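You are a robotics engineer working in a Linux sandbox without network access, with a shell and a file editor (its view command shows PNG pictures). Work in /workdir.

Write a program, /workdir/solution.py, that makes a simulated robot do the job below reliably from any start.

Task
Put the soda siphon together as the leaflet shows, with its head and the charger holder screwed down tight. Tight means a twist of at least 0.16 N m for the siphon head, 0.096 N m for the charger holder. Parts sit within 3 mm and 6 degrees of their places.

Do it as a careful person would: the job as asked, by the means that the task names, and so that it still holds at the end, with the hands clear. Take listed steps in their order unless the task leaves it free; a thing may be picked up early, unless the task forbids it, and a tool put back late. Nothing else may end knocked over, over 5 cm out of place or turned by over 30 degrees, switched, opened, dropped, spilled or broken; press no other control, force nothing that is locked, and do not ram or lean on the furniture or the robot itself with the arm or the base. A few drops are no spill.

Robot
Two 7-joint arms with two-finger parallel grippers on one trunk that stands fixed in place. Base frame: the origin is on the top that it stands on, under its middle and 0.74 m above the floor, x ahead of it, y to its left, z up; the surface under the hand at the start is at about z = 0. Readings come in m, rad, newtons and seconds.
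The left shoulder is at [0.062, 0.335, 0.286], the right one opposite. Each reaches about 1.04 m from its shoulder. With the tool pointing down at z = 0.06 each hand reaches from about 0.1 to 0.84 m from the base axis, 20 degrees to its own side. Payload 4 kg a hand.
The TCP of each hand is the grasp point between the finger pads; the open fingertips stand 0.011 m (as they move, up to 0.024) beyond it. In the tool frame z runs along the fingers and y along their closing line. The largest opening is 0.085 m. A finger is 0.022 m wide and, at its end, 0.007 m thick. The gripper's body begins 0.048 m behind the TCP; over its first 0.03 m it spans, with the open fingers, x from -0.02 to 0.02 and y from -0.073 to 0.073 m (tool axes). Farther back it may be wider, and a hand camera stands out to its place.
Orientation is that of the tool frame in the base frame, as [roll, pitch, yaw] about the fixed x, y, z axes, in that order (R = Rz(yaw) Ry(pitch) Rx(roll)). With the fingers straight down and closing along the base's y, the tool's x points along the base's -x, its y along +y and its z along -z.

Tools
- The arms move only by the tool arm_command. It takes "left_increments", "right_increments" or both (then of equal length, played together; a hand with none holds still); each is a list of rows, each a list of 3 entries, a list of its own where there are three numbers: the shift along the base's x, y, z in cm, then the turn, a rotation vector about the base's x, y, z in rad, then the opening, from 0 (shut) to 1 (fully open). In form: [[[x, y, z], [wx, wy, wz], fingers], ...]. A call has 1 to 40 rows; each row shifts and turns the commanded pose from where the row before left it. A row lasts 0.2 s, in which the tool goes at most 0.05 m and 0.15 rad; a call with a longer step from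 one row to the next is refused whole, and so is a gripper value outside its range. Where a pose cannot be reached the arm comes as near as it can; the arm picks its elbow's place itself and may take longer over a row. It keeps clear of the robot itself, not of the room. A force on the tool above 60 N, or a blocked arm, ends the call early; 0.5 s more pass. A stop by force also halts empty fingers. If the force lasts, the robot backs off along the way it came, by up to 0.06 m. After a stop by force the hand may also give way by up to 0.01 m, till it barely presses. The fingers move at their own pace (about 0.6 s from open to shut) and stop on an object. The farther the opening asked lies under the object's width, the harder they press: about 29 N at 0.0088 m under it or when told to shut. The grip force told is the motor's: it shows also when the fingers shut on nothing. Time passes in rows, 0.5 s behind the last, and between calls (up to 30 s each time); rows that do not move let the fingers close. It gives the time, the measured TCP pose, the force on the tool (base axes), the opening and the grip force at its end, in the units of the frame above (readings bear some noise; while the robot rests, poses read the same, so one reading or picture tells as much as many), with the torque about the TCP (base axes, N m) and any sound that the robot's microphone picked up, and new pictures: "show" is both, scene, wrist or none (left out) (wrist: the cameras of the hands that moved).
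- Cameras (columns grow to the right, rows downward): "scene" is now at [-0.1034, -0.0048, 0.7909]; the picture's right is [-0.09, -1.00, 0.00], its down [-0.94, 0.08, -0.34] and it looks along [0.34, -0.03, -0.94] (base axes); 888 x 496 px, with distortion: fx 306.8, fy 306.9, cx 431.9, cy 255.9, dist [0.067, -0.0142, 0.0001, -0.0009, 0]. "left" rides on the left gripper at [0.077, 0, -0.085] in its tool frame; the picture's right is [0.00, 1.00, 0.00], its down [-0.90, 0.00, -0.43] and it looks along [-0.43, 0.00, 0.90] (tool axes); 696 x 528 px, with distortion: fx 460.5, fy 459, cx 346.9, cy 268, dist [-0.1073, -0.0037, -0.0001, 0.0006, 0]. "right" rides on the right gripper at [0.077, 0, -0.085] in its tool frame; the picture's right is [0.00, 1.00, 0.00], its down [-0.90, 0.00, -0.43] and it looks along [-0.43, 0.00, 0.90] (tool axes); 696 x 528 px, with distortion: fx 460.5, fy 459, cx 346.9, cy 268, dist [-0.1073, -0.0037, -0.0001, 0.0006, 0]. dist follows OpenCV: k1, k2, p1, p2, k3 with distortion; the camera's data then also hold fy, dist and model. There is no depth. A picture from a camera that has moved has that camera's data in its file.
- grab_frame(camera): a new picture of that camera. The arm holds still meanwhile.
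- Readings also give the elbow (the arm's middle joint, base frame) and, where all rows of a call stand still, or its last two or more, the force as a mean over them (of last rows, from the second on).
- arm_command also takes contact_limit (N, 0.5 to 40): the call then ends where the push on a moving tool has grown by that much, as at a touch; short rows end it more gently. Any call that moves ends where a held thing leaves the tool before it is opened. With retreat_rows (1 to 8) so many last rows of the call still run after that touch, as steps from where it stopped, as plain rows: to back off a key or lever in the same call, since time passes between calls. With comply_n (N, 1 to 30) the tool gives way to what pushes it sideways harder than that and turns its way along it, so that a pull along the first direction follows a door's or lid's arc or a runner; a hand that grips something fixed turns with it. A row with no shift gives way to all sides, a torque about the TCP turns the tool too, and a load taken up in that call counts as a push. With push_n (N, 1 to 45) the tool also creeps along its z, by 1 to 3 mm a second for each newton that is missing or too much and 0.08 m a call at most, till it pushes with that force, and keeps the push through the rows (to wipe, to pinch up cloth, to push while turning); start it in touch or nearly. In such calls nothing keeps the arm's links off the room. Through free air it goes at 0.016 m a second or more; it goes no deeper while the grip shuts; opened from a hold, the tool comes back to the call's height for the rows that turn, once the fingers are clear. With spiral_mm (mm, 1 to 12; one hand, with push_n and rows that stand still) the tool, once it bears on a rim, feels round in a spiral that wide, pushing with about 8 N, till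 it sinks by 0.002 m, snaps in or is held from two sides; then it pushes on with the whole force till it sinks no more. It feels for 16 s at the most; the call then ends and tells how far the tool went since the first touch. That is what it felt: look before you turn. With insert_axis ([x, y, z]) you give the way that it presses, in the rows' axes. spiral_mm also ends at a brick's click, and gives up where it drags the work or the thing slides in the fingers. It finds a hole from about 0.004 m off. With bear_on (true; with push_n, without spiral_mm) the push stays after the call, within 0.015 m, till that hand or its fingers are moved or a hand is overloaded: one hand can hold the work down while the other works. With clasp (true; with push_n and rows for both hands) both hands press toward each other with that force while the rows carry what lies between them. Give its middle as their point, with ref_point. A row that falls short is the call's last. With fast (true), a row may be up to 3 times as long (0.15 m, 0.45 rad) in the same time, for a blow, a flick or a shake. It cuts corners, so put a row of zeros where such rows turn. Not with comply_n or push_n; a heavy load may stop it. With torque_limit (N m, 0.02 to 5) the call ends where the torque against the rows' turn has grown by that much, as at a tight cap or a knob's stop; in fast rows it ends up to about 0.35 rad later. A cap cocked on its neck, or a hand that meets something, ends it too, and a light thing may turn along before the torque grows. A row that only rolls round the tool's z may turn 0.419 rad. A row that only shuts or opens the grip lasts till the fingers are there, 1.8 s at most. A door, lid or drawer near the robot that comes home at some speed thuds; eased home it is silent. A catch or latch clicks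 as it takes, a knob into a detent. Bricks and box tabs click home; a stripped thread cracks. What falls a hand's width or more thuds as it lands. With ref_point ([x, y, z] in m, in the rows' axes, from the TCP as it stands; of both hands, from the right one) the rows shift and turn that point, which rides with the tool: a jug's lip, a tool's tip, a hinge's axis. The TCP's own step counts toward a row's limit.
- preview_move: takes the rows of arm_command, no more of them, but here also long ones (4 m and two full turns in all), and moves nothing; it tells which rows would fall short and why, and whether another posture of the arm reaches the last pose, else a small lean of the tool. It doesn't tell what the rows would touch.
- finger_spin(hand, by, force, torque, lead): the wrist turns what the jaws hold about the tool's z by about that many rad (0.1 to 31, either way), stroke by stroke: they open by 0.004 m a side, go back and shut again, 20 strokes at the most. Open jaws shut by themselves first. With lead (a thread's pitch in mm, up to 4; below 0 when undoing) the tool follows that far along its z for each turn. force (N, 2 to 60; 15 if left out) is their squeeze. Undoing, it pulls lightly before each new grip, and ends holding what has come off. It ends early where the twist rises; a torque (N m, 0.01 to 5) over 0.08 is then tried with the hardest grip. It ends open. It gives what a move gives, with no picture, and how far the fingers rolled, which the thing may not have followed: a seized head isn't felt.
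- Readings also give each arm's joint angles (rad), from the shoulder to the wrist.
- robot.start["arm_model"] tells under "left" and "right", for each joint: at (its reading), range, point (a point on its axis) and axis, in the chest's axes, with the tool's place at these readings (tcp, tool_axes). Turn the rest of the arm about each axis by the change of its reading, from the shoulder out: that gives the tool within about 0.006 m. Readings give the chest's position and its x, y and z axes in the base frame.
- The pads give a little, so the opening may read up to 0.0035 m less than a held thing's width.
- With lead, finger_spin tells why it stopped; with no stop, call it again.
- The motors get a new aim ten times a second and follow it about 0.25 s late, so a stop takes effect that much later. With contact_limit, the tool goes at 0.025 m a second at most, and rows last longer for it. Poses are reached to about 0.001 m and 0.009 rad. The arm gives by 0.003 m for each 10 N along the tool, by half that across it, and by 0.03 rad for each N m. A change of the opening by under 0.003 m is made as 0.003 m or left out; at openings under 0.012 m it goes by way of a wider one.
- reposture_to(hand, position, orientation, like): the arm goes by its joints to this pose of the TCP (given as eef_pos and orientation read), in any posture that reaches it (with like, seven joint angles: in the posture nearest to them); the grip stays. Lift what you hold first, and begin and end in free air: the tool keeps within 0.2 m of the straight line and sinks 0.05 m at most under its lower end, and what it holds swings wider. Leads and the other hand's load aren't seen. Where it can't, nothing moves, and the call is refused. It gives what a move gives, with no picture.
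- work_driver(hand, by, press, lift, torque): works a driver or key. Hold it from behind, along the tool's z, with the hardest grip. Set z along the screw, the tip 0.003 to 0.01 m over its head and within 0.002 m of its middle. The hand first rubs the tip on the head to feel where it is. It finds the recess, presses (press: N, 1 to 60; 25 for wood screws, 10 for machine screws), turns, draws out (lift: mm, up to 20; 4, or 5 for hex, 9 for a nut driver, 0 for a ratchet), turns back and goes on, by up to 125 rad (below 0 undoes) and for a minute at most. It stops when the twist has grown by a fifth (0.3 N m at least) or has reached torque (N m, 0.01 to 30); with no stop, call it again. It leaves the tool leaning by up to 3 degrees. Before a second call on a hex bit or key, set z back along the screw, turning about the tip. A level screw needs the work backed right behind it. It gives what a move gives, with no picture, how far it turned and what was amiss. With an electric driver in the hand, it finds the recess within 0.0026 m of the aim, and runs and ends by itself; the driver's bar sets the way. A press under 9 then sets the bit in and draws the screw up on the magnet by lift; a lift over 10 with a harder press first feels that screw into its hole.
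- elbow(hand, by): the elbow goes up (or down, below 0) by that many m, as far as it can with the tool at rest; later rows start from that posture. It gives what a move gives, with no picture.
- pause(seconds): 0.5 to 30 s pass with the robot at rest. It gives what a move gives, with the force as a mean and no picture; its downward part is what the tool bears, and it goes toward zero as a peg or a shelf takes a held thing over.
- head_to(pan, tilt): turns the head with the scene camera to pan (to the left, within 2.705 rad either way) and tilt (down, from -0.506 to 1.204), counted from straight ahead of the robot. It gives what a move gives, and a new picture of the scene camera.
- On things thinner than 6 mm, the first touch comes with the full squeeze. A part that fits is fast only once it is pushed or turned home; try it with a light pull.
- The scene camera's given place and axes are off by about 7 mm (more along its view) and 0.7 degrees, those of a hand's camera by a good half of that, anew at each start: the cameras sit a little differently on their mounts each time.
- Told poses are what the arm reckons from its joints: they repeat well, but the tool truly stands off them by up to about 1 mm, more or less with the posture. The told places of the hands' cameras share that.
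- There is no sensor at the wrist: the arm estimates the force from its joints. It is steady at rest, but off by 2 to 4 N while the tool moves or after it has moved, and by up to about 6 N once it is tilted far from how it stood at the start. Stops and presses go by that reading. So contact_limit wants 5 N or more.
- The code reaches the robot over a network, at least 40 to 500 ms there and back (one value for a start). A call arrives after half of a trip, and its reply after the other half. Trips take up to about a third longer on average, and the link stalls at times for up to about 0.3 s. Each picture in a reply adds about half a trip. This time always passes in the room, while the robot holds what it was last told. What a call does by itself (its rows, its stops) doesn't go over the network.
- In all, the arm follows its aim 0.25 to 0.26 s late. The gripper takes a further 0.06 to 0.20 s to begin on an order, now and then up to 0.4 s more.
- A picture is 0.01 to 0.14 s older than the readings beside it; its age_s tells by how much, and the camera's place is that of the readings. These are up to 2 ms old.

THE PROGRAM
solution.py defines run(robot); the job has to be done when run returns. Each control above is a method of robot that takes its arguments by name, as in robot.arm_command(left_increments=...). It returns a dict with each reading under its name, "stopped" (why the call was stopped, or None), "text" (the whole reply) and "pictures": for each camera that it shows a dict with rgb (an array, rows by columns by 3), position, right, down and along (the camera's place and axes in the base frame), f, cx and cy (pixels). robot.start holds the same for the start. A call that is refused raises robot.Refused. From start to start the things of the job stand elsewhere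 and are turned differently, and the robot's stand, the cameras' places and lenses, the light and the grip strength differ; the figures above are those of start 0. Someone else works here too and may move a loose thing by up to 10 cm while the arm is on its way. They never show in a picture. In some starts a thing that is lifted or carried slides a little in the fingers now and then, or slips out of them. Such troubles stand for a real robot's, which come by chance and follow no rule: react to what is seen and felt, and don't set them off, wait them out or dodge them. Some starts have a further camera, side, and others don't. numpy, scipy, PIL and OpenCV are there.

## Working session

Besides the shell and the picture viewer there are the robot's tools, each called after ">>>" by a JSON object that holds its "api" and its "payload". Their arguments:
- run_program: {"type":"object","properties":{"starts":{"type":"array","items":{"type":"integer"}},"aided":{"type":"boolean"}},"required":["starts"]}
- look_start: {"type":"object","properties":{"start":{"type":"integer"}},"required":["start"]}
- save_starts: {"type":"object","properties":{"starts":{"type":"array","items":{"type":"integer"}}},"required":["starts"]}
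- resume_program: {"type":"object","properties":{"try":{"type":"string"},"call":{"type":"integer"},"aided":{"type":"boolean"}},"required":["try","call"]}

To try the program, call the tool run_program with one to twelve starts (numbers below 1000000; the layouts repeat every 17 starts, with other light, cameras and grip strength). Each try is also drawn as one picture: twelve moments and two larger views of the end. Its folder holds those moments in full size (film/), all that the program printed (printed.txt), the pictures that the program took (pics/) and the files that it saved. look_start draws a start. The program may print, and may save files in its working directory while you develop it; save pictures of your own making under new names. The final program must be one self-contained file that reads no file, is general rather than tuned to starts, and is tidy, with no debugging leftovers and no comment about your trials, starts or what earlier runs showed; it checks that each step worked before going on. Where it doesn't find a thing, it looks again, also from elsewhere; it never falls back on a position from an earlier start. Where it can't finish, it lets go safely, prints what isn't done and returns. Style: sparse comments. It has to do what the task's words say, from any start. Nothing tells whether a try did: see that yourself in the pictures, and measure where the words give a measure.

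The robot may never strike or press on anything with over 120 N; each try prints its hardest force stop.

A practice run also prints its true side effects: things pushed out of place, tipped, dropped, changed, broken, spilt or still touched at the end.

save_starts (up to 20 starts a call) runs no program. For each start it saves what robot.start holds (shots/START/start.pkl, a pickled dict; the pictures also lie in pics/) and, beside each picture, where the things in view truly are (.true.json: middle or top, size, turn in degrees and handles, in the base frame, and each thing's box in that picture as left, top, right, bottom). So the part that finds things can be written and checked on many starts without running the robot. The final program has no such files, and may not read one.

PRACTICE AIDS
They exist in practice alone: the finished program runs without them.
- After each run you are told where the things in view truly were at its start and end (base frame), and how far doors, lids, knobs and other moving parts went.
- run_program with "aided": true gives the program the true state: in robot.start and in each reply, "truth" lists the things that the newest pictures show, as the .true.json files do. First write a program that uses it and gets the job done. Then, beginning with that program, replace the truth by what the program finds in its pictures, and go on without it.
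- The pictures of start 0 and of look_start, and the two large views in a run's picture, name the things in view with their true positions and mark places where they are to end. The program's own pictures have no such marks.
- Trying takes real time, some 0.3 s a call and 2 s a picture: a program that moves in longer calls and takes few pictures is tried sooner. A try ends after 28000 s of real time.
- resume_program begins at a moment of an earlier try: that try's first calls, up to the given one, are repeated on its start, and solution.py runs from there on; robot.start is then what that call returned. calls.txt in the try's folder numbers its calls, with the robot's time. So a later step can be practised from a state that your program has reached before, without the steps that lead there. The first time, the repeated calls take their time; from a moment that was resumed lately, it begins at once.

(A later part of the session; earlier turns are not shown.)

```bash
cd /workdir && cat src/30_shapes.py src/40_motion.py
```

```text
# ---------------------------------------------------------------- shapes

ORIGIN = Pose(np.zeros(3), np.eye(3))


def box_distance(over):
    return np.linalg.norm(np.maximum(over, 0), axis=-1) + np.minimum(over.max(axis=-1), 0)


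class Lathe:
    """A body of revolution. The profile runs up its outside in rows of radius, height (mm) and colour."""

    def __init__(self, profile, rims=True):
        self.rims = rims
        self.corner = np.array([row[:2] for row in profile], float) / 1000
        self.colour = [row[2] for row in profile]
        self.step = np.roll(self.corner, -1, axis=0) - self.corner
        self.normal = unit(self.step[:, ::-1] * [1, -1])
        self.solid = (self.corner[:, 0] > 0) | (self.step[:, 0] != 0)
        self.outer = np.flatnonzero(self.step[:, 1] > 0)
        self.middle = np.array([0, 0, (self.corner[:, 1].min() + self.corner[:, 1].max()) / 2])
        self.bound = np.linalg.norm(self.corner - self.middle[1:], axis=1).max()

    def distance(self, points):
        r, z = np.hypot(points[:, 0], points[:, 1])[:, None], points[:, 2:]
        low, step = self.corner[self.outer], self.step[self.outer]
        radius = np.maximum(low[:, 0], low[:, 0] + step[:, 0])
        over = np.stack([r - radius, np.abs(z - low[:, 1] - step[:, 1] / 2) - step[:, 1] / 2], axis=-1)
        return box_distance(over).min(axis=1)

    def hides(self, eye, points):
        ray = eye - points
        corner, step = self.corner[self.solid], self.step[self.solid]
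        rise = np.where(np.abs(step[:, 1]) < 2e-5, 2e-5, step[:, 1])
        slope = step[:, 0] / rise
        r0 = corner[:, 0] + slope * (points[:, 2:] - corner[:, 1])
        r1 = slope * ray[:, 2:]
        a = (ray[:, :2] ** 2).sum(axis=1)[:, None] - r1 ** 2
        b = (points[:, :2] * ray[:, :2]).sum(axis=1)[:, None] - r0 * r1
        root = b ** 2 - a * ((points[:, :2] ** 2).sum(axis=1)[:, None] - r0 ** 2)
        t = (-b + np.sqrt(np.abs(root)) * np.array([-1, 1])[:, None, None]) / np.where(a == 0, 1e-15, a)
        share = (points[:, 2:] + t * ray[:, 2:] - corner[:, 1]) / rise
        beyond = 0.0012 / np.linalg.norm(ray, axis=1)[:, None]
        return ((root > 0) & (t > beyond) & (t < 1) & (share >= 0) & (share <= 1)).any(axis=(0, 2))

    def outline(self, eye, spacing):
        points, tangents = [np.empty((0, 3))], [np.empty((0, 3))]
        far, bearing = np.hypot(eye[0], eye[1]) + 1e-9, np.arctan2(eye[1], eye[0])
        for i, (r, z) in enumerate(self.corner):
            before, after = self.normal[i - 1], self.normal[i]
            if r > 0 and self.rims:
                angle = np.linspace(0, 2 * np.pi, max(8, int(2 * np.pi * r / spacing)), endpoint=False)
                view = np.stack([far * np.cos(angle - bearing) - r, np.full(len(angle), eye[2] - z)], axis=1)
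                seen = np.stack([view @ before > 0, view @ after > 0])
                sharp = before @ after < 0.75 or self.colour[i] != self.colour[i - 1]
                angle = angle[seen.any(axis=0) if sharp else seen[0] != seen[1]]
                points.append(np.stack([r * np.cos(angle), r * np.sin(angle), np.full(len(angle), z)], axis=1))
                tangents.append(np.stack([-np.sin(angle), np.cos(angle), 0 * angle], axis=1))
            cosine = (r - after[1] * (eye[2] - z) / after[0]) / far if after[0] > 0.05 else 2
            if abs(cosine) < 1:
                n = max(1, round(np.linalg.norm(self.step[i]) / spacing))
                for angle in bearing + np.arccos(cosine) * np.array([-1, 1]):
                    plane = np.array([heading(angle), UP])
                    points.append((self.corner[i] + np.outer((np.arange(n) + 0.5) / n, self.step[i])) @ plane)
                    tangents.append(np.tile(unit(self.step[i] @ plane), (n, 1)))
        return np.vstack(points), np.vstack(tangents)

    def surface(self, spacing):
        points, normals, colours = [], [], []
        for i in np.flatnonzero(self.solid):
            n = max(1, round(np.linalg.norm(self.step[i]) / spacing))
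            for r, z in self.corner[i] + np.outer((np.arange(n) + 0.5) / n, self.step[i]):
                for angle in np.linspace(0, 2 * np.pi, max(4, int(2 * np.pi * r / spacing)), endpoint=False):
                    points.append(r * heading(angle) + z * UP)
                    normals.append(self.normal[i, 0] * heading(angle) + self.normal[i, 1] * UP)
                    colours.append(self.colour[i])
        return np.array(points), np.array(normals), np.array(colours)


class Block:
    def __init__(self, low, high):
        low, high = np.array(low, float), np.array(high, float)
        self.middle, self.half = (low + high) / 2, np.abs(high - low) / 2
        self.bound = np.linalg.norm(self.half)

    def distance(self, points):
        return box_distance(np.abs(points - self.middle) - self.half)

    def hides(self, eye, points):
        ray = eye - points + 1e-12
        t = (self.middle - points + self.half * np.array([-1, 1])[:, None, None]) / ray
        enter, leave = t.min(axis=0).max(axis=1), t.max(axis=0).min(axis=1)
        return (enter < leave) & (leave < 1) & (leave * np.linalg.norm(ray, axis=1) > 0.0012)


class Shape:
    """Lathes and blocks, each with its pose."""

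    def __init__(self, *pieces):
        self.pieces = [piece if isinstance(piece, tuple) else (piece, ORIGIN) for piece in pieces]

    def at(self, pose):
        return Shape(*[(piece, pose @ place) for piece, place in self.pieces])

    def __add__(self, other):
        return Shape(*self.pieces, *other.pieces)

    def distance(self, points, limit=0.15):
        flat = points.reshape(-1, 3)
        best = np.full(len(flat), limit)
        for piece, place in self.pieces:
            near = ((flat - place.map(piece.middle)) ** 2).sum(axis=1) < (piece.bound + limit) ** 2
            if near.any():
                best[near] = np.minimum(best[near], piece.distance(place.unmap(flat[near])))
        return best.reshape(points.shape[:-1])

    def hides(self, eye, points):
        hidden = np.zeros(len(points), bool)
        ray = unit(points - eye)
        for piece, place in self.pieces:
            to = place.map(piece.middle) - eye
            near = ~hidden & (to @ to - (ray @ to) ** 2 < piece.bound ** 2)
            if near.any():
                hidden[near] = piece.hides(place.unmap(eye), place.unmap(points[near]))
        return hidden

    def outline(self, eye, spacing):
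        """Points on the edges and silhouettes that can be seen from the eye, and their directions."""
        found = [(piece.outline(place.unmap(eye), spacing), place) for piece, place in self.pieces]
        points = np.vstack([place.map(p) for (p, _), place in found])
        tangents = np.vstack([t @ place.R.T for (_, t), place in found])
        seen = ~self.hides(eye, points) & (np.abs((unit(points - eye) * tangents).sum(axis=1)) < 0.95)
        return points[seen], tangents[seen]

    def surface(self, spacing):
        found = [(piece.surface(spacing), place) for piece, place in self.pieces]
        return (np.vstack([place.map(s[0]) for s, place in found]), np.vstack([s[1] @ place.R.T for s, place in found]),
                np.concatenate([s[2] for s, _ in found]))


def rod(a, b, radius, colour='dark'):
    """A cylinder between two points; all in mm."""
    a, b = np.array(a, float), np.array(b, float)
    length = np.linalg.norm(b - a)
    profile = [(0, 0, colour), (radius, 0, colour), (radius, length, colour), (0, length, colour)]
    return Lathe(profile, rims=False), Pose(a / 1000, frame_about(b - a))


def bent_rod(radius, colour, *corners):
    return [rod((a[0], 0, a[1]), (b[0], 0, b[1]), radius, colour) for a, b in zip(corners, corners[1:])]


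def painted(colour, *corners):
    return [(r, z, colour) for r, z in corners]


class Kind:
    """A kind of part: its telling colour, its shape, and the band (from, to, in mm) by which it is held."""

    def __init__(self, name, colour, band, profile, extras=()):
        self.name, self.colour, self.band = name, colour, np.array(band) / 1000
        self.body = Lathe(profile)
        self.shape = Shape(self.body, *extras)
        self.radius, self.height = self.body.corner.max(axis=0)
        self.skin = self.shape.surface(0.004)
        self.hull = self.shape.surface(0.009)[0]
        rims = [r * heading(a) + z * UP for r, z in self.body.corner for a in np.arange(24) * np.pi / 12]
        self.hull = np.vstack([self.hull[self.shape.distance(self.hull) > -0.002], rims])
        self.ring = self.height < self.radius
        tips = np.radians(np.arange(80, 100, 0.5))
        tip = min(tips, key=lambda a: ((self.body.corner - self.body.middle[1:]) @ [np.sin(a), -np.cos(a)]).max())
        self.lying = [turn([tip, 0, 0]) @ turn(roll * UP) for roll in ((-0.36, np.pi + 0.36) if extras else (0,))]
        self.rests = [turn(a * UP) for a in (np.radians(np.arange(0, 360, 20)) if extras else (0,))]
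        self.rests += [turn(a * UP) @ R for a in np.radians(np.arange(0, 360, 12)) for R in self.lying if not self.ring or a < np.pi]
        if self.radius < self.height < 0.063:
            self.rests.append(turn([np.pi, 0, 0]))

    def width_at(self, height):
        outside = self.body.corner[self.body.outer]
        return 2 * outside[outside[:, 1] < height][-1, 0]


BOTTLE = Kind('bottle', 'red', (142, 162),
              painted('dark', (0, 0), (38, 0), (38, 4.7)) + painted('red', (30, 12), (29.9, 122), (27, 130))
              + painted('steel', (19.35, 130), (19.35, 162), (15, 162), (15, 10), (0, 10)))
COLLAR = Kind('collar', 'brass', (0, 11), painted('brass', (20.2, 0), (27, 0), (27, 11), (20.2, 11)))
SLEEVE = Kind('sleeve', 'white', (42, 50),
              painted('white', (5.85, 0), (12.3, 0), (14.4, 3.9), (14.4, 42), (18.6, 42), (18.6, 50), (5.85, 50)))
TUBE = Kind('tube', 'blue', (154, 164), painted('blue', (0, 0), (4, 0), (5.1, 3), (5.1, 154), (9, 154), (9, 162), (7.9, 164), (0, 164)))
SEAL = Kind('seal', 'orange', (0, 10), painted('orange', (9.85, 0), (18.1, 0), (18.1, 10), (9.85, 10)))
HEAD = Kind('head', 'brass', (54, 78),
            painted('steel', (20.7, 0), (26.1, 0), (26.1, 45.5), (20.9, 50.4))
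            + painted('brass', (13.4, 50.4), (13.4, 78), (9.5, 78), (9.5, 52), (0, 52)) + painted('steel', (0, 42), (20.7, 42)),
            bent_rod(4.6, 'steel', (24, 41.3), (42.5, 41.3), (49.5, 37.6), (59.3, 16))
            + bent_rod(3.9, 'dark', (-23, 43.3), (-37, 43.3), (-42.2, 39.4), (-54.2, 8.6)))
CHARGER = Kind('charger', 'brass', (40, 58),
               painted('brass', (0, 0), (4.35, 0), (4.35, 8.4), (8.85, 19.7), (8.85, 56.5), (8, 60.1), (4.6, 64), (0, 65)))
HOLDER = Kind('holder', 'dark', (33, 57), painted('dark', (14.4, 0), (17.6, 0), (17.6, 57.1), (12.8, 62), (0, 62), (0, 58), (14.4, 58)))
KINDS = (BOTTLE, COLLAR, SLEEVE, TUBE, SEAL, HEAD, CHARGER, HOLDER)

SPAN = 0.085
MOUNT = Pose([0.07685, 0, -0.08455], np.array([[0, 1, 0], [-0.9025, 0, -0.4307], [-0.4307, 0, 0.9025]]).T)


def fingertip(opening):
    """How far the fingertips stand beyond the TCP."""
    return np.sqrt(0.0571 ** 2 - (opening / 2 - 0.0059) ** 2) - 0.0329


def hand_balls(opening):
    """The hand as balls (x, y, z, radius) in the tool frame."""
    y, tip = opening / 2, fingertip(opening)
    finger = [(x, y + out, tip - back, 0) for x in (-0.011, 0, 0.011) for out in (0, 0.007) for back in (0, 0.01, 0.022)]
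    finger += [(0, y + 0.007, tip - 0.025, 0.009), (0, y + 0.011, tip - 0.044, 0.013), (0, 0.036 + y / 2, -0.048, 0.016),
               (0, 0.054, -0.072, 0.02), (0, 0.022, -0.066, 0.021), (0.066, 0.028, -0.163, 0.025)]
    body = [(0, 0, -0.068, 0.021), (0, 0, -0.105, 0.04), (0, 0, -0.14, 0.042), (0, 0, -0.18, 0.043),
            (0.083, 0, -0.098, 0.023), (0.055, 0, -0.112, 0.014), (0.066, 0, -0.163, 0.025), (-0.043, 0, -0.1, 0.024)]
    finger = np.array(finger)
    return np.vstack([finger, finger * [1, -1, 1, 1], body])


TABLE = Block((-2, -2, -0.2), (2, 2, 0))
POST = Shape(rod((0, 0, 0), (0, 0, 55), 53), rod((0, 0, 100), (-175, 0, 790), 20),
             Block((-0.09, -0.034, 0.085), (0.08, 0.03, 0.104)), Block((-0.04, -0.035, 0), (0.04, 0.035, 0.09)),
             Block((-0.19, -0.05, 0.75), (-0.08, 0.05, 0.85)))
BOARD = Block((-0.16, -0.4, 0), (0.16, 0.4, 0.009))
BOARD_TOP = 0.009
# The two wooden stands, and the walls, window sill and leaflet, in the frame of the work board.
STANDS = Shape(rod((-20, 260, 0), (-20, 260, 69), 11), rod((-20, -260, 0), (-20, -260, 40), 14.5))
SURROUNDS = Shape(Block((0.36, -2, 0), (1, 2, 2)), Block((-2, 0.595, 0), (2, 1, 2)),
                  Block((0.3, -2, 0.25), (1, 2, 2)), Block((0.165, -0.63, 0), (0.4, -0.04, 0.275)))


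# ---------------------------------------------------------------- motion

class Setback(Exception):
    """A step did not work; it can be tried again after a new look."""


def link_balls(points):
    """Balls along the links of many postures: upper arm first, then forearm and wrist."""
    runs = [(1, 3, 8, 0.055), (3, 5, 6, 0.05), (5, 6, 3, 0.048)]
    centres = [points[:, a] + (points[:, b] - points[:, a]) * i / n for a, b, n, _ in runs for i in range(n)]
    radii = np.concatenate([np.full(n, r) for _, _, n, r in runs])
    radii[[0, 8, 14]] = 0.07, 0.068, 0.058
    return np.stack(centres, axis=1), radii


class Body:
    """Moves the two arms clear of the things in the room."""
    PARK = np.array([0, 0.1, 0, 1.1, 0, 1.9])

    def __init__(self, robot):
        self.robot = robot
        self.reading = dict(robot.start)
        self.arm = {hand: Arm(robot.start, hand) for hand in HANDS}
        self.aim = {hand: self.pose(hand) for hand in HANDS}
        self.asked = {hand: SPAN for hand in HANDS}
        self.load = {hand: np.empty((0, 3)) for hand in HANDS}
        bases = [rod(np.r_[arm.point[0, :2], 0] * 1000, np.r_[arm.point[0, :2], 0.25] * 1000, 50) for arm in self.arm.values()]
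        self.frame = POST + Shape(*bases)

    def pose(self, hand):
        return Pose(self.reading[hand + '_eef_pos'], Rotation.from_euler('xyz', self.reading[hand + '_orientation']).as_matrix())

    def joints(self, hand):
        return np.array(self.reading[hand + '_joint angles'])

    def opening(self, hand):
        return self.reading[hand + '_opening']

    def force(self, hand):
        return np.array(self.reading[hand + '_contact_force'])

    def call(self, name, **arguments):
        reply = getattr(self.robot, name)(**arguments)
        self.reading.update(reply)
        return reply

    def balls(self, hand, opening=None):
        load = self.load[hand]
        return np.vstack([hand_balls(self.opening(hand) if opening is None else opening), np.c_[load, np.zeros(len(load))]])

    def parked(self, hand):
        return np.r_[self.PARK, self.joints(hand)[6]]

    def standing(self, hand, q):
        """The balls that an arm fills in a posture."""
        centres, radii = link_balls(self.arm[hand].forward(q[None])[0])
        balls = hand_balls(self.opening(hand))
        return np.vstack([np.c_[centres[0], radii], np.c_[self.arm[hand].pose(q).map(balls[:, :3]), balls[:, 3]]])

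    def screen(self, hand):
        """An arm as a shape that blocks the view."""
        points = 1000 * np.vstack([self.arm[hand].forward(self.joints(hand)[None])[0][0, [1, 3, 5]], self.pose(hand).along(-0.05).p])
        return Shape(*[rod(a, b, radius) for a, b, radius in zip(points, points[1:], (50, 46, 40))])

    def gaps(self, hand, postures, room, balls=None, other=None):
        """For each posture the least clearance of the links, and of the hand's balls if given."""
        points, _, p, R = self.arm[hand].forward(postures)
        centres, radii = link_balls(points)
        upper, upper_radii = centres[:, :7], radii[:7]
        if balls is not None:
            centres = np.concatenate([centres, balls[:, :3] @ R.transpose(0, 2, 1) + p[:, None]], axis=1)
            radii = np.r_[radii, balls[:, 3]]
        gap = (room.distance(centres[:, 3:]) - radii[3:]).min(axis=1)
        ends, end_radii = centres[:, 14:, None], radii[14:, None]
        gap = np.minimum(gap, (np.linalg.norm(ends - upper[:, None], axis=-1) - end_radii - upper_radii).min(axis=(1, 2)))
        other = self.standing(OTHER[hand], self.joints(OTHER[hand]) if other is None else other)
        other = other[other[:, 3] > 0]
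        apart = np.linalg.norm(centres[:, :, None] - other[:, :3], axis=-1) - radii[:, None] - other[:, 3]
        return np.minimum(gap, apart.min(axis=(1, 2)))

    def strain(self, hand, postures):
        """How awkward each posture is, counting the way there."""
        arm = self.arm[hand]
        elbow = arm.forward(postures)[0][:, 3, 2]
        way = np.abs(postures - self.joints(hand))
        tight = np.maximum(0.45 - arm.slack(postures), 0)
        return 0.1 * way.sum(axis=1) + 0.25 * way[:, :3].max(axis=1) + 4 * (0.7 - elbow) + 8 * tight ** 2 + 0.5 * (postures[:, 5] < 0)

    def follow(self, hand, poses, room, start=None, other=None, margin=0.012):
        """The easiest posture at the first pose from which the arm can go through them all, and its strain."""
        arm = self.arm[hand]
        first = arm.postures(poses[0]) if start is None else start[None]
        q, cost = first, np.zeros(len(first))
        for pose in poses:
            if not len(q):
                return None, np.inf
            q, reached = arm.settle(q, pose)
            gap = self.gaps(hand, q, room, other=other)
            keep = reached & (arm.slack(q) > 0.07) & (gap > margin)
            cost = np.maximum(cost, self.strain(hand, q) + 20 * np.maximum(0.05 - gap, 0))
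            first, q, cost = first[keep], q[keep], cost[keep]
        return (first[cost.argmin()], cost.min()) if len(q) else (None, np.inf)

    def choose(self, options, room, beside_parked=True):
        """Of options (cost, hand, tool poses, anything) the best that an arm can follow: the option and its first posture."""
        bounds, best, least = [], None, np.inf
        for option in sorted(options, key=lambda option: option[0]):
            cost, hand, poses, _ = option
            if len(bounds) > 10 and cost > sorted(bound for bound, _ in bounds)[10]:
                break
            postures = self.arm[hand].postures(poses[-1])
            if len(postures):
                bounds.append((cost + self.strain(hand, postures).min(), option))
        for bound, option in sorted(bounds, key=lambda entry: entry[0]):
            if bound > least - 0.1:
                break
            cost, hand, poses, _ = option
            q, strain = self.follow(hand, poses, room, other=self.parked(OTHER[hand]) if beside_parked else None)
            if cost + strain < least:
                best, least = (option, q), cost + strain
        return best or (None, None)

    def line(self, hand, goal, opening=None, step=0.035, rest=0, **options):
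        """Moves the tool straight to the goal. Returns why it stopped early, if it did."""
        if opening is not None:
            self.asked[hand] = float(np.clip(opening, 0, SPAN))
        shift, spin = goal.p - self.aim[hand].p, rotvec(goal.R @ self.aim[hand].R.T)
        n = int(np.clip(np.ceil(max(np.linalg.norm(shift) / step, np.linalg.norm(spin) / 0.12)), 1, 40 - rest))
        grip = self.asked[hand] / SPAN
        rows = [[list(100 * shift / n), list(spin / n), grip]] * n + [[[0, 0, 0], [0, 0, 0], grip]] * rest
        stopped = self.call('arm_command', **{hand + '_increments': rows}, **options)['stopped']
        short = np.linalg.norm(self.pose(hand).p - goal.p) > 0.008 and np.linalg.norm(self.force(hand)) < 10
        self.aim[hand] = self.pose(hand) if stopped or short else goal
        return stopped or ('fell short' if short else None)

    def grip(self, hand, opening):
        self.line(hand, self.aim[hand], opening)
        return self.opening(hand)

    def passable(self, hand, a, b, room, balls, margin):
        n = int(np.abs(b - a).max() / 0.05) + 2
        way = a + np.linspace(0, 1, n)[:, None] * (b - a)
        gap = self.gaps(hand, way, room, balls)
        p = self.arm[hand].forward(way)[2]
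        away = np.minimum(np.linalg.norm(p - p[0], axis=1) * 0.2 + gap[0], np.linalg.norm(p - p[-1], axis=1) * 0.2 + gap[-1])
        return bool((gap > np.minimum(margin, away - 0.003)).all())

    def route(self, hand, goal, room):
        """Postures to pass on the way to the goal, by the shortest clear way through a few raised ones."""
        arm, start, balls = self.arm[hand], self.joints(hand), self.balls(hand)
        if self.passable(hand, start, goal, room, balls, 0.03):
            return [goal]
        nodes = [start, goal]
        for q in (start, goal, (start + goal) / 2):
            pose = arm.pose(q)
            for shift in (0.08 * UP, 0.2 * UP, -0.07 * pose.axis, [0.1, 0, 0.1], [0.15, -0.5 * pose.p[1], 0.4 - pose.p[2]]):
                raised, reached = arm.settle(q[None], pose.shifted(shift), steps=6)
                if reached[0] and arm.slack(raised[0]) > 0.05:
                    nodes.append(raised[0])
            nodes += [np.r_[self.PARK, q[6]], np.r_[self.PARK[:4], q[4:]], np.r_[q[0], 0.1, q[2], 1.1, q[4:]]]
        nodes = np.array(nodes)
        nodes = np.vstack([nodes[:2], nodes[2:][self.gaps(hand, nodes[2:], room, balls) > 0.02]])
        length = np.abs(nodes[:, None] - nodes).max(axis=2) + 0.3
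        for margin in (0.03, 0.012):
            ways, done = [(0.0, [0])], set()
            while ways:
                ways.sort(key=lambda way: way[0] + length[way[1][-1], 1] * (way[1][-1] != 1))
                cost, way = ways.pop(0)
                if way[-1] in done or (len(way) > 1 and not self.passable(hand, nodes[way[-2]], nodes[way[-1]], room, balls, margin)):
                    continue
                if way[-1] == 1:
                    return list(nodes[way[1:]])
                done.add(way[-1])
                ways += [(cost + length[way[-1], i], way + [i]) for i in range(len(nodes)) if i not in done]
        raise Setback(f'no clear way for the {hand} arm')

    def swing_to(self, hand, q, depth=0):
        """Goes by the joints, in stages that keep the tool near a straight line."""
        arm, start = self.arm[hand], self.joints(hand)
        share = np.linspace(0, 1, 9)[:, None]
        p = arm.forward(start + share * (q - start))[2]
        bent = np.linalg.norm(p - p[0] - share * (p[-1] - p[0]), axis=1).max() > 0.15
        if not bent and p[:, 2].min() > min(p[0, 2], p[-1, 2]) - 0.035:
            goal = arm.pose(q)
            try:
                reply = self.call('reposture_to', hand=hand, position=list(goal.p), like=list(q),
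                                  orientation=list(Rotation.from_matrix(goal.R).as_euler('xyz')))
                self.aim[hand] = self.pose(hand) if reply['stopped'] else goal
                if reply['stopped']:
                    raise Setback(reply['stopped'])
                return
            except self.robot.Refused:
                pass
        if depth == 3:
            raise Setback(f'the {hand} arm finds no way')
        self.swing_to(hand, (start + q) / 2, depth + 1)
        self.swing_to(hand, q, depth + 1)

    def travel(self, hand, q, room):
        if np.abs(q - self.joints(hand)).max() > 0.01:
            for via in self.route(hand, q, room):
                self.swing_to(hand, via)

    def park(self, hand, room):
        self.travel(hand, self.parked(hand), room)
```

```bash
cd /workdir && cat src/50_fit.py src/60_find.py
```

```text
# ---------------------------------------------------------------- fitting shapes to pictures

def sample(image, uv):
    flat = np.ascontiguousarray(uv.reshape(-1, uv.shape[-2], 2), np.float32)
    values = cv2.remap(image, flat, None, cv2.INTER_LINEAR, borderMode=cv2.BORDER_REPLICATE)
    return values.reshape(uv.shape[:-1] + image.shape[2:])


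def told_eye(picture):
    axes = np.column_stack([picture['right'], picture['down'], picture['along']])
    return Pose(picture['position'], Rotation.from_matrix(axes).as_matrix())


class Shot:
    """A picture, where it was taken from, and what of the robot blocks the view."""

    def __init__(self, picture, eye, screen=Shape(), tool=None):
        self.eye, self.screen, self.tool, self.gains = eye, screen, tool, np.ones(3, np.float32)
        self.focal = np.array([picture['f'], picture.get('fy', picture['f'])])
        self.centre = np.array([picture['cx'], picture['cy']])
        self.dist = np.array(picture.get('dist', np.zeros(5)), float)
        self.rgb = cv2.GaussianBlur(picture['rgb'].astype(np.float32), (0, 0), 0.7)
        self.size = np.array(self.rgb.shape[1::-1])
        self.tones = self.rgb @ np.array([[0.3, 0.5, 0.2], [1.2, -1.2, 0], [-0.5, -0.5, 1]], np.float32).T
        self.cache = {}

    def within(self, frame):
        """The same picture with its geometry in another frame."""
        other = copy.copy(self)
        other.eye, other.screen = frame.inv() @ self.eye, self.screen.at(frame.inv())
        return other

    def project(self, points):
        local = self.eye.unmap(points)
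        xy = local[..., :2] / np.maximum(local[..., 2:], 0.005)
        r2 = (xy ** 2).sum(axis=-1, keepdims=True)
        k1, k2, p1, p2, k3 = self.dist
        skewed = 2 * xy * (xy @ np.array([p2, p1]))[..., None] + r2 * [p2, p1]
        bent = np.minimum(r2, 2.0 if k1 < 0 else 4.0)
        return (xy * (1 + bent * (k1 + bent * (k2 + bent * k3))) + skewed * (r2 < 4)) * self.focal + self.centre

    def rays(self, uv):
        matrix = np.array([[self.focal[0], 0, self.centre[0]], [0, self.focal[1], self.centre[1]], [0, 0, 1]])
        xy = cv2.undistortPoints(np.asarray(uv, float).reshape(-1, 1, 2), matrix, self.dist)[:, 0]
        return unit(np.c_[xy, np.ones(len(xy))] @ self.eye.R.T)

    def on_level(self, uv, z):
        rays = self.rays(uv)
        return self.eye.p + rays * ((z - self.eye.p[2]) / np.minimum(rays[:, 2:], -0.05))

    def pixel_size(self, point):
        return np.linalg.norm(point - self.eye.p) / self.focal[0]

    def shows(self, points, others=Shape(), border=4):
        uv = self.project(points)
        seen = ((uv > border) & (uv < self.size - 1 - border)).all(axis=1) & (self.eye.unmap(points)[:, 2] > 0.02)
        seen[seen] = ~(self.screen + others).hides(self.eye.p, points[seen])
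        return seen

    def outline(self, shape, middle, others=Shape(), pixels=4):
        """Visible outline points of a shape, their pixels and normals, and the share of the outline in view."""
        points, tangents = shape.outline(self.eye.p, pixels * self.pixel_size(middle))
        apart = np.unique(np.round(self.project(points) / (0.6 * pixels)) @ [1, 1e5], return_index=True)[1]
        seen = self.shows(points[apart], others)
        points, tangents = points[apart][seen], tangents[apart][seen]
        uv = self.project(points)
        normals = unit(self.project(points + 1e-4 * tangents) - uv)[:, ::-1] * [1, -1]
        return points, uv, normals, seen.mean() if len(seen) else 0.0

    def edges(self, uv, normals, reach):
        """For each point the offset of the likeliest edge along its normal, and that edge's strength from 0 to 1."""
        steps = np.arange(-np.ceil(2 * reach) - 2, np.ceil(2 * reach) + 2.1, 0.5)
        line = uv[:, None] + steps[:, None] * normals[:, None]
        side = (normals[:, ::-1] * [1, -1])[:, None]
        tones = sum(sample(self.tones, line + k * side) for k in (-1.2, 0, 1.2)) / 3
        slope = np.linalg.norm(tones[:, 2:] - tones[:, :-2], axis=-1)
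        before, at, after = slope[:, :-2], slope[:, 1:-1], slope[:, 2:]
        strength = at ** 2 / (at ** 2 + (3 + 0.04 * tones[:, 2:-2, 0]) ** 2) * ((at > before) & (at >= after))
        offset = steps[2:-2] + 0.25 * (before - after) / np.minimum(before - 2 * at + after, -1e-6) * (strength > 0)
        best = (strength * np.exp(-0.5 * (offset / reach) ** 2)).argmax(axis=1)
        return offset[np.arange(len(uv)), best], strength[np.arange(len(uv)), best]


class Fit:
    """A pose, how well the pictures bear it out (0 to 1), and the share of the outline that was in view."""

    def __init__(self, pose, support=0.0, seen=0.0):
        self.pose, self.support, self.seen, self.colour = pose, support, seen, 0.0

    @property
    def merit(self):
        return self.support + 0.2 * self.colour + 0.2 * min(self.seen, 0.8) - 0.1


def nudged(pose, pivot, twist):
    return pose.turned(turn(twist[3:6]), pivot).shifted(twist[:3])


def fit(shapes, pose, middle, shots, prior=None, others=Shape(), reaches=(5, 3, 2, 1.2, 1.2), play=0.0003):
    """Moves a shape (or one shape per shot) till its outline lies on edges. Each camera may be off by `play`."""
    shapes = shapes if isinstance(shapes, list) else [shapes] * len(shots)
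    slip, support, seen = np.zeros((len(shots), 2)), 0.0, 0.0
    for reach in reaches:
        pivot = pose.map(middle)
        rows, misses, weights, seen = [], [], [], 0.0
        for i, (shot, shape) in enumerate(zip(shots, shapes)):
            points, uv, normals, share = shot.outline(shape.at(pose), pivot, others)
            if len(points) < 6:
                continue
            seen = max(seen, share)
            offset, strength = shot.edges(uv + slip[i], normals, reach)
            pull = np.stack([((shot.project(points + 1e-5 * axis) - uv) * normals).sum(axis=1) / 1e-5 for axis in np.eye(3)], axis=1)
            row = np.zeros((len(points), 6 + slip.size))
            row[:, :3], row[:, 3:6], row[:, 6 + 2 * i:8 + 2 * i] = pull, np.cross(points - pivot, pull), normals
            rows.append(row)
            misses.append(offset)
            weights.append(np.c_[strength, np.full(len(points), min(1, 60 / len(points)))])
        if not rows:
            return Fit(pose)
        A, miss, (strength, thinning) = np.vstack(rows), np.concatenate(misses), np.vstack(weights).T
        firm = np.repeat([shot.pixel_size(pivot) / (play if len(shots) > 1 else 1e-6) for shot in shots], 2)
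        B, b = np.diag(np.r_[np.full(3, 100.0), np.full(3, 4.0), firm]), np.r_[np.zeros(6), -firm * slip.ravel()]
        if prior is not None:
            now = prior(pose)
            change = np.stack([(prior(nudged(pose, pivot, 1e-5 * axis)) - now) / 1e-5 for axis in np.eye(6)], axis=1)
            B, b = np.vstack([B, np.c_[change, np.zeros((len(now), slip.size))]]), np.r_[b, -now]
        step = np.zeros(A.shape[1])
        for scale in (1.0, 0.6, 0.4, 0.4):
            weight = 4 * strength * thinning / (1 + ((miss - A @ step) / (scale * reach)) ** 2) ** 2
            step = np.linalg.solve(A.T @ (weight[:, None] * A) + B.T @ B, A.T @ (weight * miss) + B.T @ b)
        pose, slip = nudged(pose, pivot, step), slip + step[6:].reshape(-1, 2)
        support = float(np.mean(strength * np.exp(-0.5 * (miss - A @ step) ** 2)))
    return Fit(pose, support, seen)


class Wire:
    """Straight edges that hide nothing."""
    middle, bound = np.zeros(3), 0.0

    def __init__(self, ends):
        self.ends = np.array(ends, float)

    def outline(self, eye, spacing):
        counts = np.maximum(2, (np.linalg.norm(self.ends[:, 1] - self.ends[:, 0], axis=1) / spacing).astype(int))
        points = [np.linspace(a, b, n) for (a, b), n in zip(self.ends, counts)]
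        return np.vstack(points), np.repeat(unit(self.ends[:, 1] - self.ends[:, 0]), counts, axis=0)


# Edges of a finger pad in mm: along the tool's x, outward from the pad's face, and from the fingertip.
PAD_EDGES = np.array([
    [(-6, 0, 0), (6, 0, 0)],
    [(-11, 0, -5), (-11, 0, -24)],
    [(10, 1.8, -1.95), (10, 6.3, -1.95)],
    [(11, 6.6, -4), (11, 6.6, -35)],
    [(11, 1.5, -4), (11, 1.5, -35)],
    [(7, 13.5, -10), (7, 13.5, -28)],
    [(11, 2, -37.5), (11, 6.8, -37.5)],
]) / 1000


def pad_wire(opening):
    edges = PAD_EDGES if opening > 0.02 else PAD_EDGES[[2, 3, 5, 6]]
    edges = edges + [0, opening / 2, fingertip(opening)]
    return Shape(Wire(np.vstack([edges, edges * [1, -1, 1]])))


def finger_screen(opening):
    """What the fingers hide from the hand's camera, in the tool frame."""
    y, tip = opening / 2, fingertip(opening)
    boxes = [((-0.0118, y - 0.0006, tip - 0.04), (0.0118, y + 0.008, tip + 0.001)),
             ((-0.008, y, tip - 0.04), (0.008, y + 0.0155, tip - 0.005)),
             ((-0.015, y + 0.001, -0.07), (0.015, y + 0.022, tip - 0.036)),
             ((-0.012, y + 0.01, -0.08), (0.012, y + 0.04, tip - 0.043)),
             ((-0.012, y + 0.02, -0.08), (0.012, y + 0.07, tip - 0.055))]
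    return Shape(*[Block(np.array(low) * flip, np.array(high) * flip) for low, high in boxes for flip in ([1, 1, 1], [1, -1, 1])])


def calibrate(pictures, openings):
    """The camera's true place on the hand, from the finger pads that it sees."""
    shots, wires = [Shot(picture, MOUNT) for picture in pictures], [pad_wire(opening) for opening in openings]
    grid = np.stack(np.meshgrid(np.arange(-40, 41, 1.5), np.arange(-40, 41, 1.5)), axis=-1).reshape(-1, 2)
    fits = []
    for depth in np.arange(-0.016, 0.0161, 0.0016):
        pose = Pose(depth * unit(-MOUNT.p), np.eye(3))
        outlines = [shot.outline(wire.at(pose), pose.p, pixels=6) for shot, wire in zip(shots, wires)]
        score = sum(edge_match(shot, uv + grid[:, None], normals) for shot, (_, uv, normals, _) in zip(shots, outlines))
        shift = grid[score.argmax()] / shots[0].focal * MOUNT.unmap(pose.p)[2]
        fits.append(fit(wires, pose.shifted(MOUNT.R[:, :2] @ shift), np.zeros(3), shots, lambda p: rotvec(p.R) / 0.004,
                        reaches=(3, 2, 2, 1.2, 1.2, 1.2), play=0.00003))
    best = max(fits, key=lambda found: found.support)
    return best.pose.inv() @ MOUNT, best.support


def edge_match(shot, outlines, normals, blur=0.8):
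    """How well each of many like outlines (in pixels) lies on edges of its own direction."""
    if blur not in shot.cache:
        dx, dy = (cv2.Sobel(shot.tones, cv2.CV_32F, *order) / 8 for order in ((1, 0), (0, 1)))
        xx, xy, yy = (dx * dx).sum(axis=2), (dx * dy).sum(axis=2), (dy * dy).sum(axis=2)
        grain = np.dstack([xx - yy, 2 * xy]) / (xx + yy + (3 + 0.04 * shot.tones[..., 0]) ** 2)[..., None]
        shot.cache[blur] = cv2.GaussianBlur(grain, (0, 0), blur)
    grain = sample(shot.cache[blur], outlines)
    match = grain[..., 0] * (normals[:, 0] ** 2 - normals[:, 1] ** 2) + grain[..., 1] * 2 * normals[:, 0] * normals[:, 1]
    return np.maximum(match, 0).mean(axis=1)


def slide_search(shot, shape, pose, middle, slides, others, pixels=6, blur=1.8):
    """The shift, of those given, that lays a shape's outline best on edges: its score and the shifted pose."""
    points, uv, normals, share = shot.outline(shape.at(pose), pose.map(middle), others, pixels)
    if share < 0.25 or len(uv) < 8:
        return 0.0, pose
    drift = np.stack([(shot.project(points + 0.005 * axis) - shot.project(points - 0.005 * axis)) / 0.01 for axis in np.eye(3)])
    score = edge_match(shot, uv + np.tensordot(slides, drift, 1), normals, blur)
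    return score.max() * share ** 0.3, pose.shifted(slides[score.argmax()])


def lattice(a, b, span, step):
    steps = np.linspace(-span, span, 2 * int(span / step) + 1)
    return (steps[:, None, None] * a + steps[:, None] * b).reshape(-1, 3)


# ---------------------------------------------------------------- finding things

# Hue from and to, saturation from and to, brightness from and to.
COLOURS = {
    'red': (-25, 12, 0.32, 2, 0.1, 2), 'orange': (10, 29, 0.34, 2, 0.15, 2), 'brass': (30, 80, 0.33, 2, 0.12, 2),
    'blue': (200, 245, 0.28, 2, 0.15, 2), 'green': (72, 195, 0.06, 0.4, 0.1, 2), 'white': (-99, 399, -1, 0.15, 0.5, 2),
    'steel': (-99, 399, -1, 0.22, 0.15, 2), 'dark': (-99, 399, -1, 0.25, -1, 0.55),
}
BOARD_TINT = np.array([0.86, 1.0, 0.88])
SEARCH_ORDER = (BOTTLE, HEAD, TUBE, SEAL, CHARGER, COLLAR, SLEEVE, HOLDER)
EAST, NORTH = np.eye(3)[:2]


def colour_map(shot, colour):
    if colour not in shot.cache:
        hsv = cv2.cvtColor(shot.rgb * shot.gains / 255, cv2.COLOR_RGB2HSV)
        hsv[..., 0] = (hsv[..., 0] + 60) % 360 - 60
        low, high = np.reshape(COLOURS[colour], (3, 2)).T
        inside = np.clip(np.minimum(hsv - low, high - hsv) / [8, 0.1, 0.2] + 0.5, 0, 1).prod(axis=2)
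        glare = shot.rgb[..., 1] > 238
        if colour in ('white', 'steel', 'dark'):
            inside *= 1 - 0.8 * colour_map(shot, 'green') * ~glare
        if colour == 'brass':
            inside = np.maximum(inside, 0.5 * glare)
        shot.cache[colour] = inside.astype(np.float32)
    return shot.cache[colour]


def colour_match(shot, kind, pose, others=Shape()):
    points, normals, colours = kind.skin
    points = pose.map(points)
    seen = (unit(shot.eye.p - points) * (normals @ pose.R.T)).sum(axis=1) > 0.3
    seen[seen] = shot.shows(points[seen], others + kind.shape.at(pose))
    shares = [sample(colour_map(shot, colour), shot.project(points[seen & (colours == colour)])).mean()
              for colour in set(colours) if (seen & (colours == colour)).sum() > max(5, 0.08 * seen.sum())]
    return float(np.mean(shares)) if shares else 0.0


def standing_out(shot):
    """How much each pixel differs from the surface around it."""
    if 'out' not in shot.cache:
        small = cv2.resize(shot.rgb, None, fx=0.25, fy=0.25, interpolation=cv2.INTER_AREA).astype(np.uint8)
        ground = cv2.resize(cv2.medianBlur(small, 31), tuple(shot.size)).astype(np.float32)
        shot.cache['out'] = np.tanh(np.abs(np.log((shot.rgb + 20) / (ground + 20))).max(axis=2) / 0.3)
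    return shot.cache['out']


def find_board(shot):
    """The work board's pose from a picture that shows most of it."""
    green = cv2.morphologyEx((colour_map(shot, 'green') > 0.4).astype(np.uint8), cv2.MORPH_OPEN, np.ones((3, 3), np.uint8))
    grid = lattice(EAST, NORTH, 0.9, 0.004) + BOARD_TOP * UP
    side = round(np.sqrt(len(grid)))
    vote = (sample(green.astype(np.float32), shot.project(grid).reshape(side, side, 2)) - 0.35) * shot.shows(grid).reshape(side, side)
    score = cv2.blur(vote, tuple(np.round(2 * BOARD.half[[1, 0]] / 0.004).astype(int)))
    return Pose(grid[score.argmax()] * [1, 1, 0], np.eye(3)) if score.max() > 0.15 else None


class Bench:
    """What is known of the work place: the loose parts, and those on the bottle in its frame."""

    def __init__(self, board, frame):
        self.board, self.frame = board, frame
        self.loose, self.mounted = {}, {}

    def pose(self, kind):
        return self.loose[BOTTLE] @ self.mounted[kind] if kind in self.mounted else self.loose[kind]

    def shape(self, kind):
        return sum((part.shape.at(pose) for part, pose in self.mounted.items() if kind is BOTTLE), kind.shape)

    def floor(self):
        return Shape(TABLE, (BOARD, self.board))

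    def fixtures(self):
        return self.frame + (SURROUNDS + STANDS).at(self.board)

    def things(self, *without):
        kinds = [*self.loose, *(self.mounted if BOTTLE in self.loose and BOTTLE not in without else ())]
        return sum((kind.shape.at(self.pose(kind)) for kind in kinds if kind not in without), Shape())

    def clutter(self, *without):
        return self.fixtures() + self.things(*without)

    def room(self, *without):
        return self.floor() + self.clutter(*without)

    def off_board(self, points):
        return box_distance(np.abs(self.board.unmap(points)[..., :2]) - BOARD.half[:2])

    def level(self, points):
        return BOARD_TOP * (self.off_board(points) < 0)

    def on_edge(self, kind, pose):
        off = self.off_board(pose.map(kind.hull))
        return off.min() < 0.003 and off.max() > -0.003

    def fit_board(self, shots, reaches):
        x, y = BOARD.half[:2]
        corners = np.array([(x, y, BOARD_TOP), (-x, y, BOARD_TOP), (-x, -y, BOARD_TOP), (x, -y, BOARD_TOP)])
        rim = Shape(Wire(np.stack([corners, np.roll(corners, 1, axis=0)], axis=1)))
        found = fit(rim, self.board, np.zeros(3), shots, lambda p: np.r_[p.p[2], p.axis[:2]] / 1e-5, self.frame, reaches, 0.001)
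        if found.support > 0.15:
            self.board = found.pose

    def white_balance(self, shots):
        points = self.board.map(lattice(0.14 * EAST, 0.38 * NORTH, 1, 0.05) + BOARD_TOP * UP)
        seen = [(shot, points[shot.shows(points, self.frame)]) for shot in shots]
        rgb = np.vstack([BOARD_TINT] + [sample(shot.rgb, shot.project(part)) for shot, part in seen if len(part)])
        return np.clip(BOARD_TINT / np.median(rgb / np.maximum(rgb[:, 1:2], 1), axis=0), 0.8, 1.25).astype(np.float32)

    def settled(self, kind, pose):
        """The pose that a part sinks to where it lies across the board's edge."""
        for _ in range(3):
            middle, points = pose.map(kind.body.middle), pose.map(kind.hull)
            arm = points - middle
            best = linprog([1, 0, 0], np.c_[-np.ones(len(arm)), -arm[:, 1], arm[:, 0]], points[:, 2] - self.level(points),
                           bounds=[(None, None), (-0.15, 0.15), (-0.15, 0.15)]).x
            pose = nudged(pose, middle, np.r_[0, 0, best, 0])
        return pose

    def resting(self, kind, pose):
        """A prior for the fit: the part touches the table or the board and is inclined as it is now."""
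        floor, rise, edge = self.floor(), pose.axis[2], self.on_edge(kind, pose)

        def prior(p):
            points = p.map(kind.hull)
            touch = floor.distance(points[points[:, 2] < 0.03 + points[:, 2].min()], 1.0).min() / 0.0008
            if abs(rise) < 0.7:
                return np.r_[touch, (p.axis[2] - rise) / (0.25 if edge else 0.05)]
            return np.r_[touch, p.axis[:2] / (0.25 if edge else 0.03 if kind is TUBE else 0.006)]
        return prior

    def refit(self, kind, pose, shots, reaches=(6, 4, 3, 2, 1.2, 1.2)):
        others = self.clutter(kind)
        found = fit(self.shape(kind), pose, kind.body.middle, shots, self.resting(kind, pose), others, reaches, 0.0006)
        found.colour = max(colour_match(shot, kind, found.pose, others) for shot in shots)
        return found

    def resolve(self, kind, pose, shots):
        """Fits a loose part from a rough pose, trying the ways of lying that look alike."""
        middle, starts = pose.map(kind.body.middle), [pose]
        if kind in (HOLDER, SLEEVE, CHARGER) and abs(pose.axis[2]) < 0.7:
            starts.append(pose.turned(turn(np.pi * UP), middle))
        if kind is HEAD:
            starts += [pose.turned(turn(roll * pose.axis), middle) for roll in (-0.35, 0.35, np.pi - 0.7, np.pi, np.pi + 0.7)]
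        if self.on_edge(kind, pose):
            starts += [self.settled(kind, start) for start in starts[:2]]
        if kind.ring:
            starts += [Pose(middle - kind.body.middle, np.eye(3)).turned(turn(0.3 * heading(a)), middle) for a in np.arange(4) * np.pi / 2]
        return max((self.refit(kind, start, shots) for start in starts), key=lambda found: found.merit)

    def track(self, kind, shot, earlier=()):
        """Follows a loose part from its last known pose. Returns how far it has moved, or None if it isn't there."""
        pose = self.loose[kind]
        middle = pose.map(kind.body.middle)
        slides = lattice(EAST, NORTH, 0.008, 2 * shot.pixel_size(middle))
        near = slide_search(shot, self.shape(kind), pose, kind.body.middle, slides, self.clutter(kind))[1]
        found = max((self.resolve(kind, start, [shot]) for start in (pose, near)), key=lambda found: found.merit)
        if not self.credible(kind, found, 0.3):
            return None
        moved = np.linalg.norm(found.pose.map(kind.body.middle) - middle)
        if earlier and moved < 0.005:
            both = self.refit(kind, found.pose, [shot, *earlier], (3, 2, 1.2, 1.2))
            found = both if both.support > found.support - 0.08 else found
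        self.loose[kind] = found.pose
        return moved

    def seeds(self, shot, kind):
        """Pixels where the part's colour stands out over the open table."""
        width, height = shot.size
        uv = np.dstack(np.meshgrid(np.arange(4, width, 8), np.arange(4, height, 8))).astype(float)
        points = shot.on_level(uv.reshape(-1, 2), 0.1 if kind in (BOTTLE, TUBE) else 0.02)
        free = (points[:, 0] > -0.15) & (np.abs(points[:, 1]) < 0.85) & shot.shows(points, self.clutter(kind), border=0)
        mask = cv2.resize(free.reshape(uv.shape[:2]).astype(np.float32), (width, height))
        pixels = np.clip(0.6 * kind.radius * shot.focal[0] / shot.eye.p[2], 2, 30)
        heat = cv2.GaussianBlur(colour_map(shot, kind.colour) * standing_out(shot) * mask, (0, 0), pixels)
        found = []
        while len(found) < 5 and heat.max() > 0.05:
            found.append(np.unravel_index(heat.argmax(), heat.shape)[::-1])
            cv2.circle(heat, tuple(map(int, found[-1])), int(3.5 * pixels), 0, -1)
        return np.array(found, float)

    def guesses(self, shot, kind, seed):
        """Resting poses near a seed, each slid over the table to where its outline fits best."""
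        others = self.clutter(kind)
        marked = kind.skin[0][kind.skin[2] == kind.colour].mean(axis=0)
        leaning = [turn(0.17 * heading(a)) for a in np.arange(4) * np.pi / 2 if kind is BOTTLE]
        for R in kind.rests + leaning:
            pose = Pose([0, 0, -(kind.hull @ R.T)[:, 2].min()], R)
            spot = shot.on_level(seed, pose.map(marked)[2] + BOARD_TOP / 2)[0]
            pose = pose.shifted((spot - pose.map(marked)) * [1, 1, 0])
            middle = pose.map(kind.body.middle)
            slides = lattice(EAST, NORTH, 0.016 + 0.45 * kind.body.bound, 2.5 * shot.pixel_size(middle))
            slides[:, 2] = self.level(middle + slides) - self.level(middle)
            yield slide_search(shot, self.shape(kind), pose.shifted(self.level(middle) * UP), kind.body.middle, slides, others)

    def candidates(self, kind, shot):
        for seed in self.seeds(shot, kind):
            ranked = sorted(self.guesses(shot, kind, seed), key=lambda guess: -guess[0])
            tried = [self.refit(kind, pose, [shot]) for score, pose in ranked[:4] if score > 0.1]
            best = max(tried, key=lambda found: found.merit, default=None)
            if best and best.support > 0.3 and best.colour > 0.3:
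                yield best.pose

    def credible(self, kind, found, seen):
        room = self.frame + SURROUNDS.at(self.board) + self.things(kind) + (Shape() if kind in (TUBE, CHARGER) else STANDS.at(self.board))
        clear = room.distance(found.pose.map(kind.hull)).min() > -0.005
        return clear and found.support > 0.48 and found.colour > 0.4 and found.seen > seen * (0.7 if kind is TUBE else 1)

    def spot(self, kinds, shots, earlier=(), seen=0.7):
        """Searches pictures for parts, and notes those that all the pictures bear out."""
        for kind in sorted(kinds, key=SEARCH_ORDER.index):
            best, tried = None, []
            for pose in (pose for shot in shots for pose in self.candidates(kind, shot)):
                if any(np.linalg.norm(pose.p - place) < 0.002 for place in tried):
                    continue
                tried.append(pose.p)
                found = self.resolve(kind, pose, [*shots, *earlier])
                if self.credible(kind, found, seen) and (best is None or found.merit > best.merit):
                    best = found
                    if best.merit > 0.88:
                        break
            if best:
                self.loose[kind] = best.pose
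```

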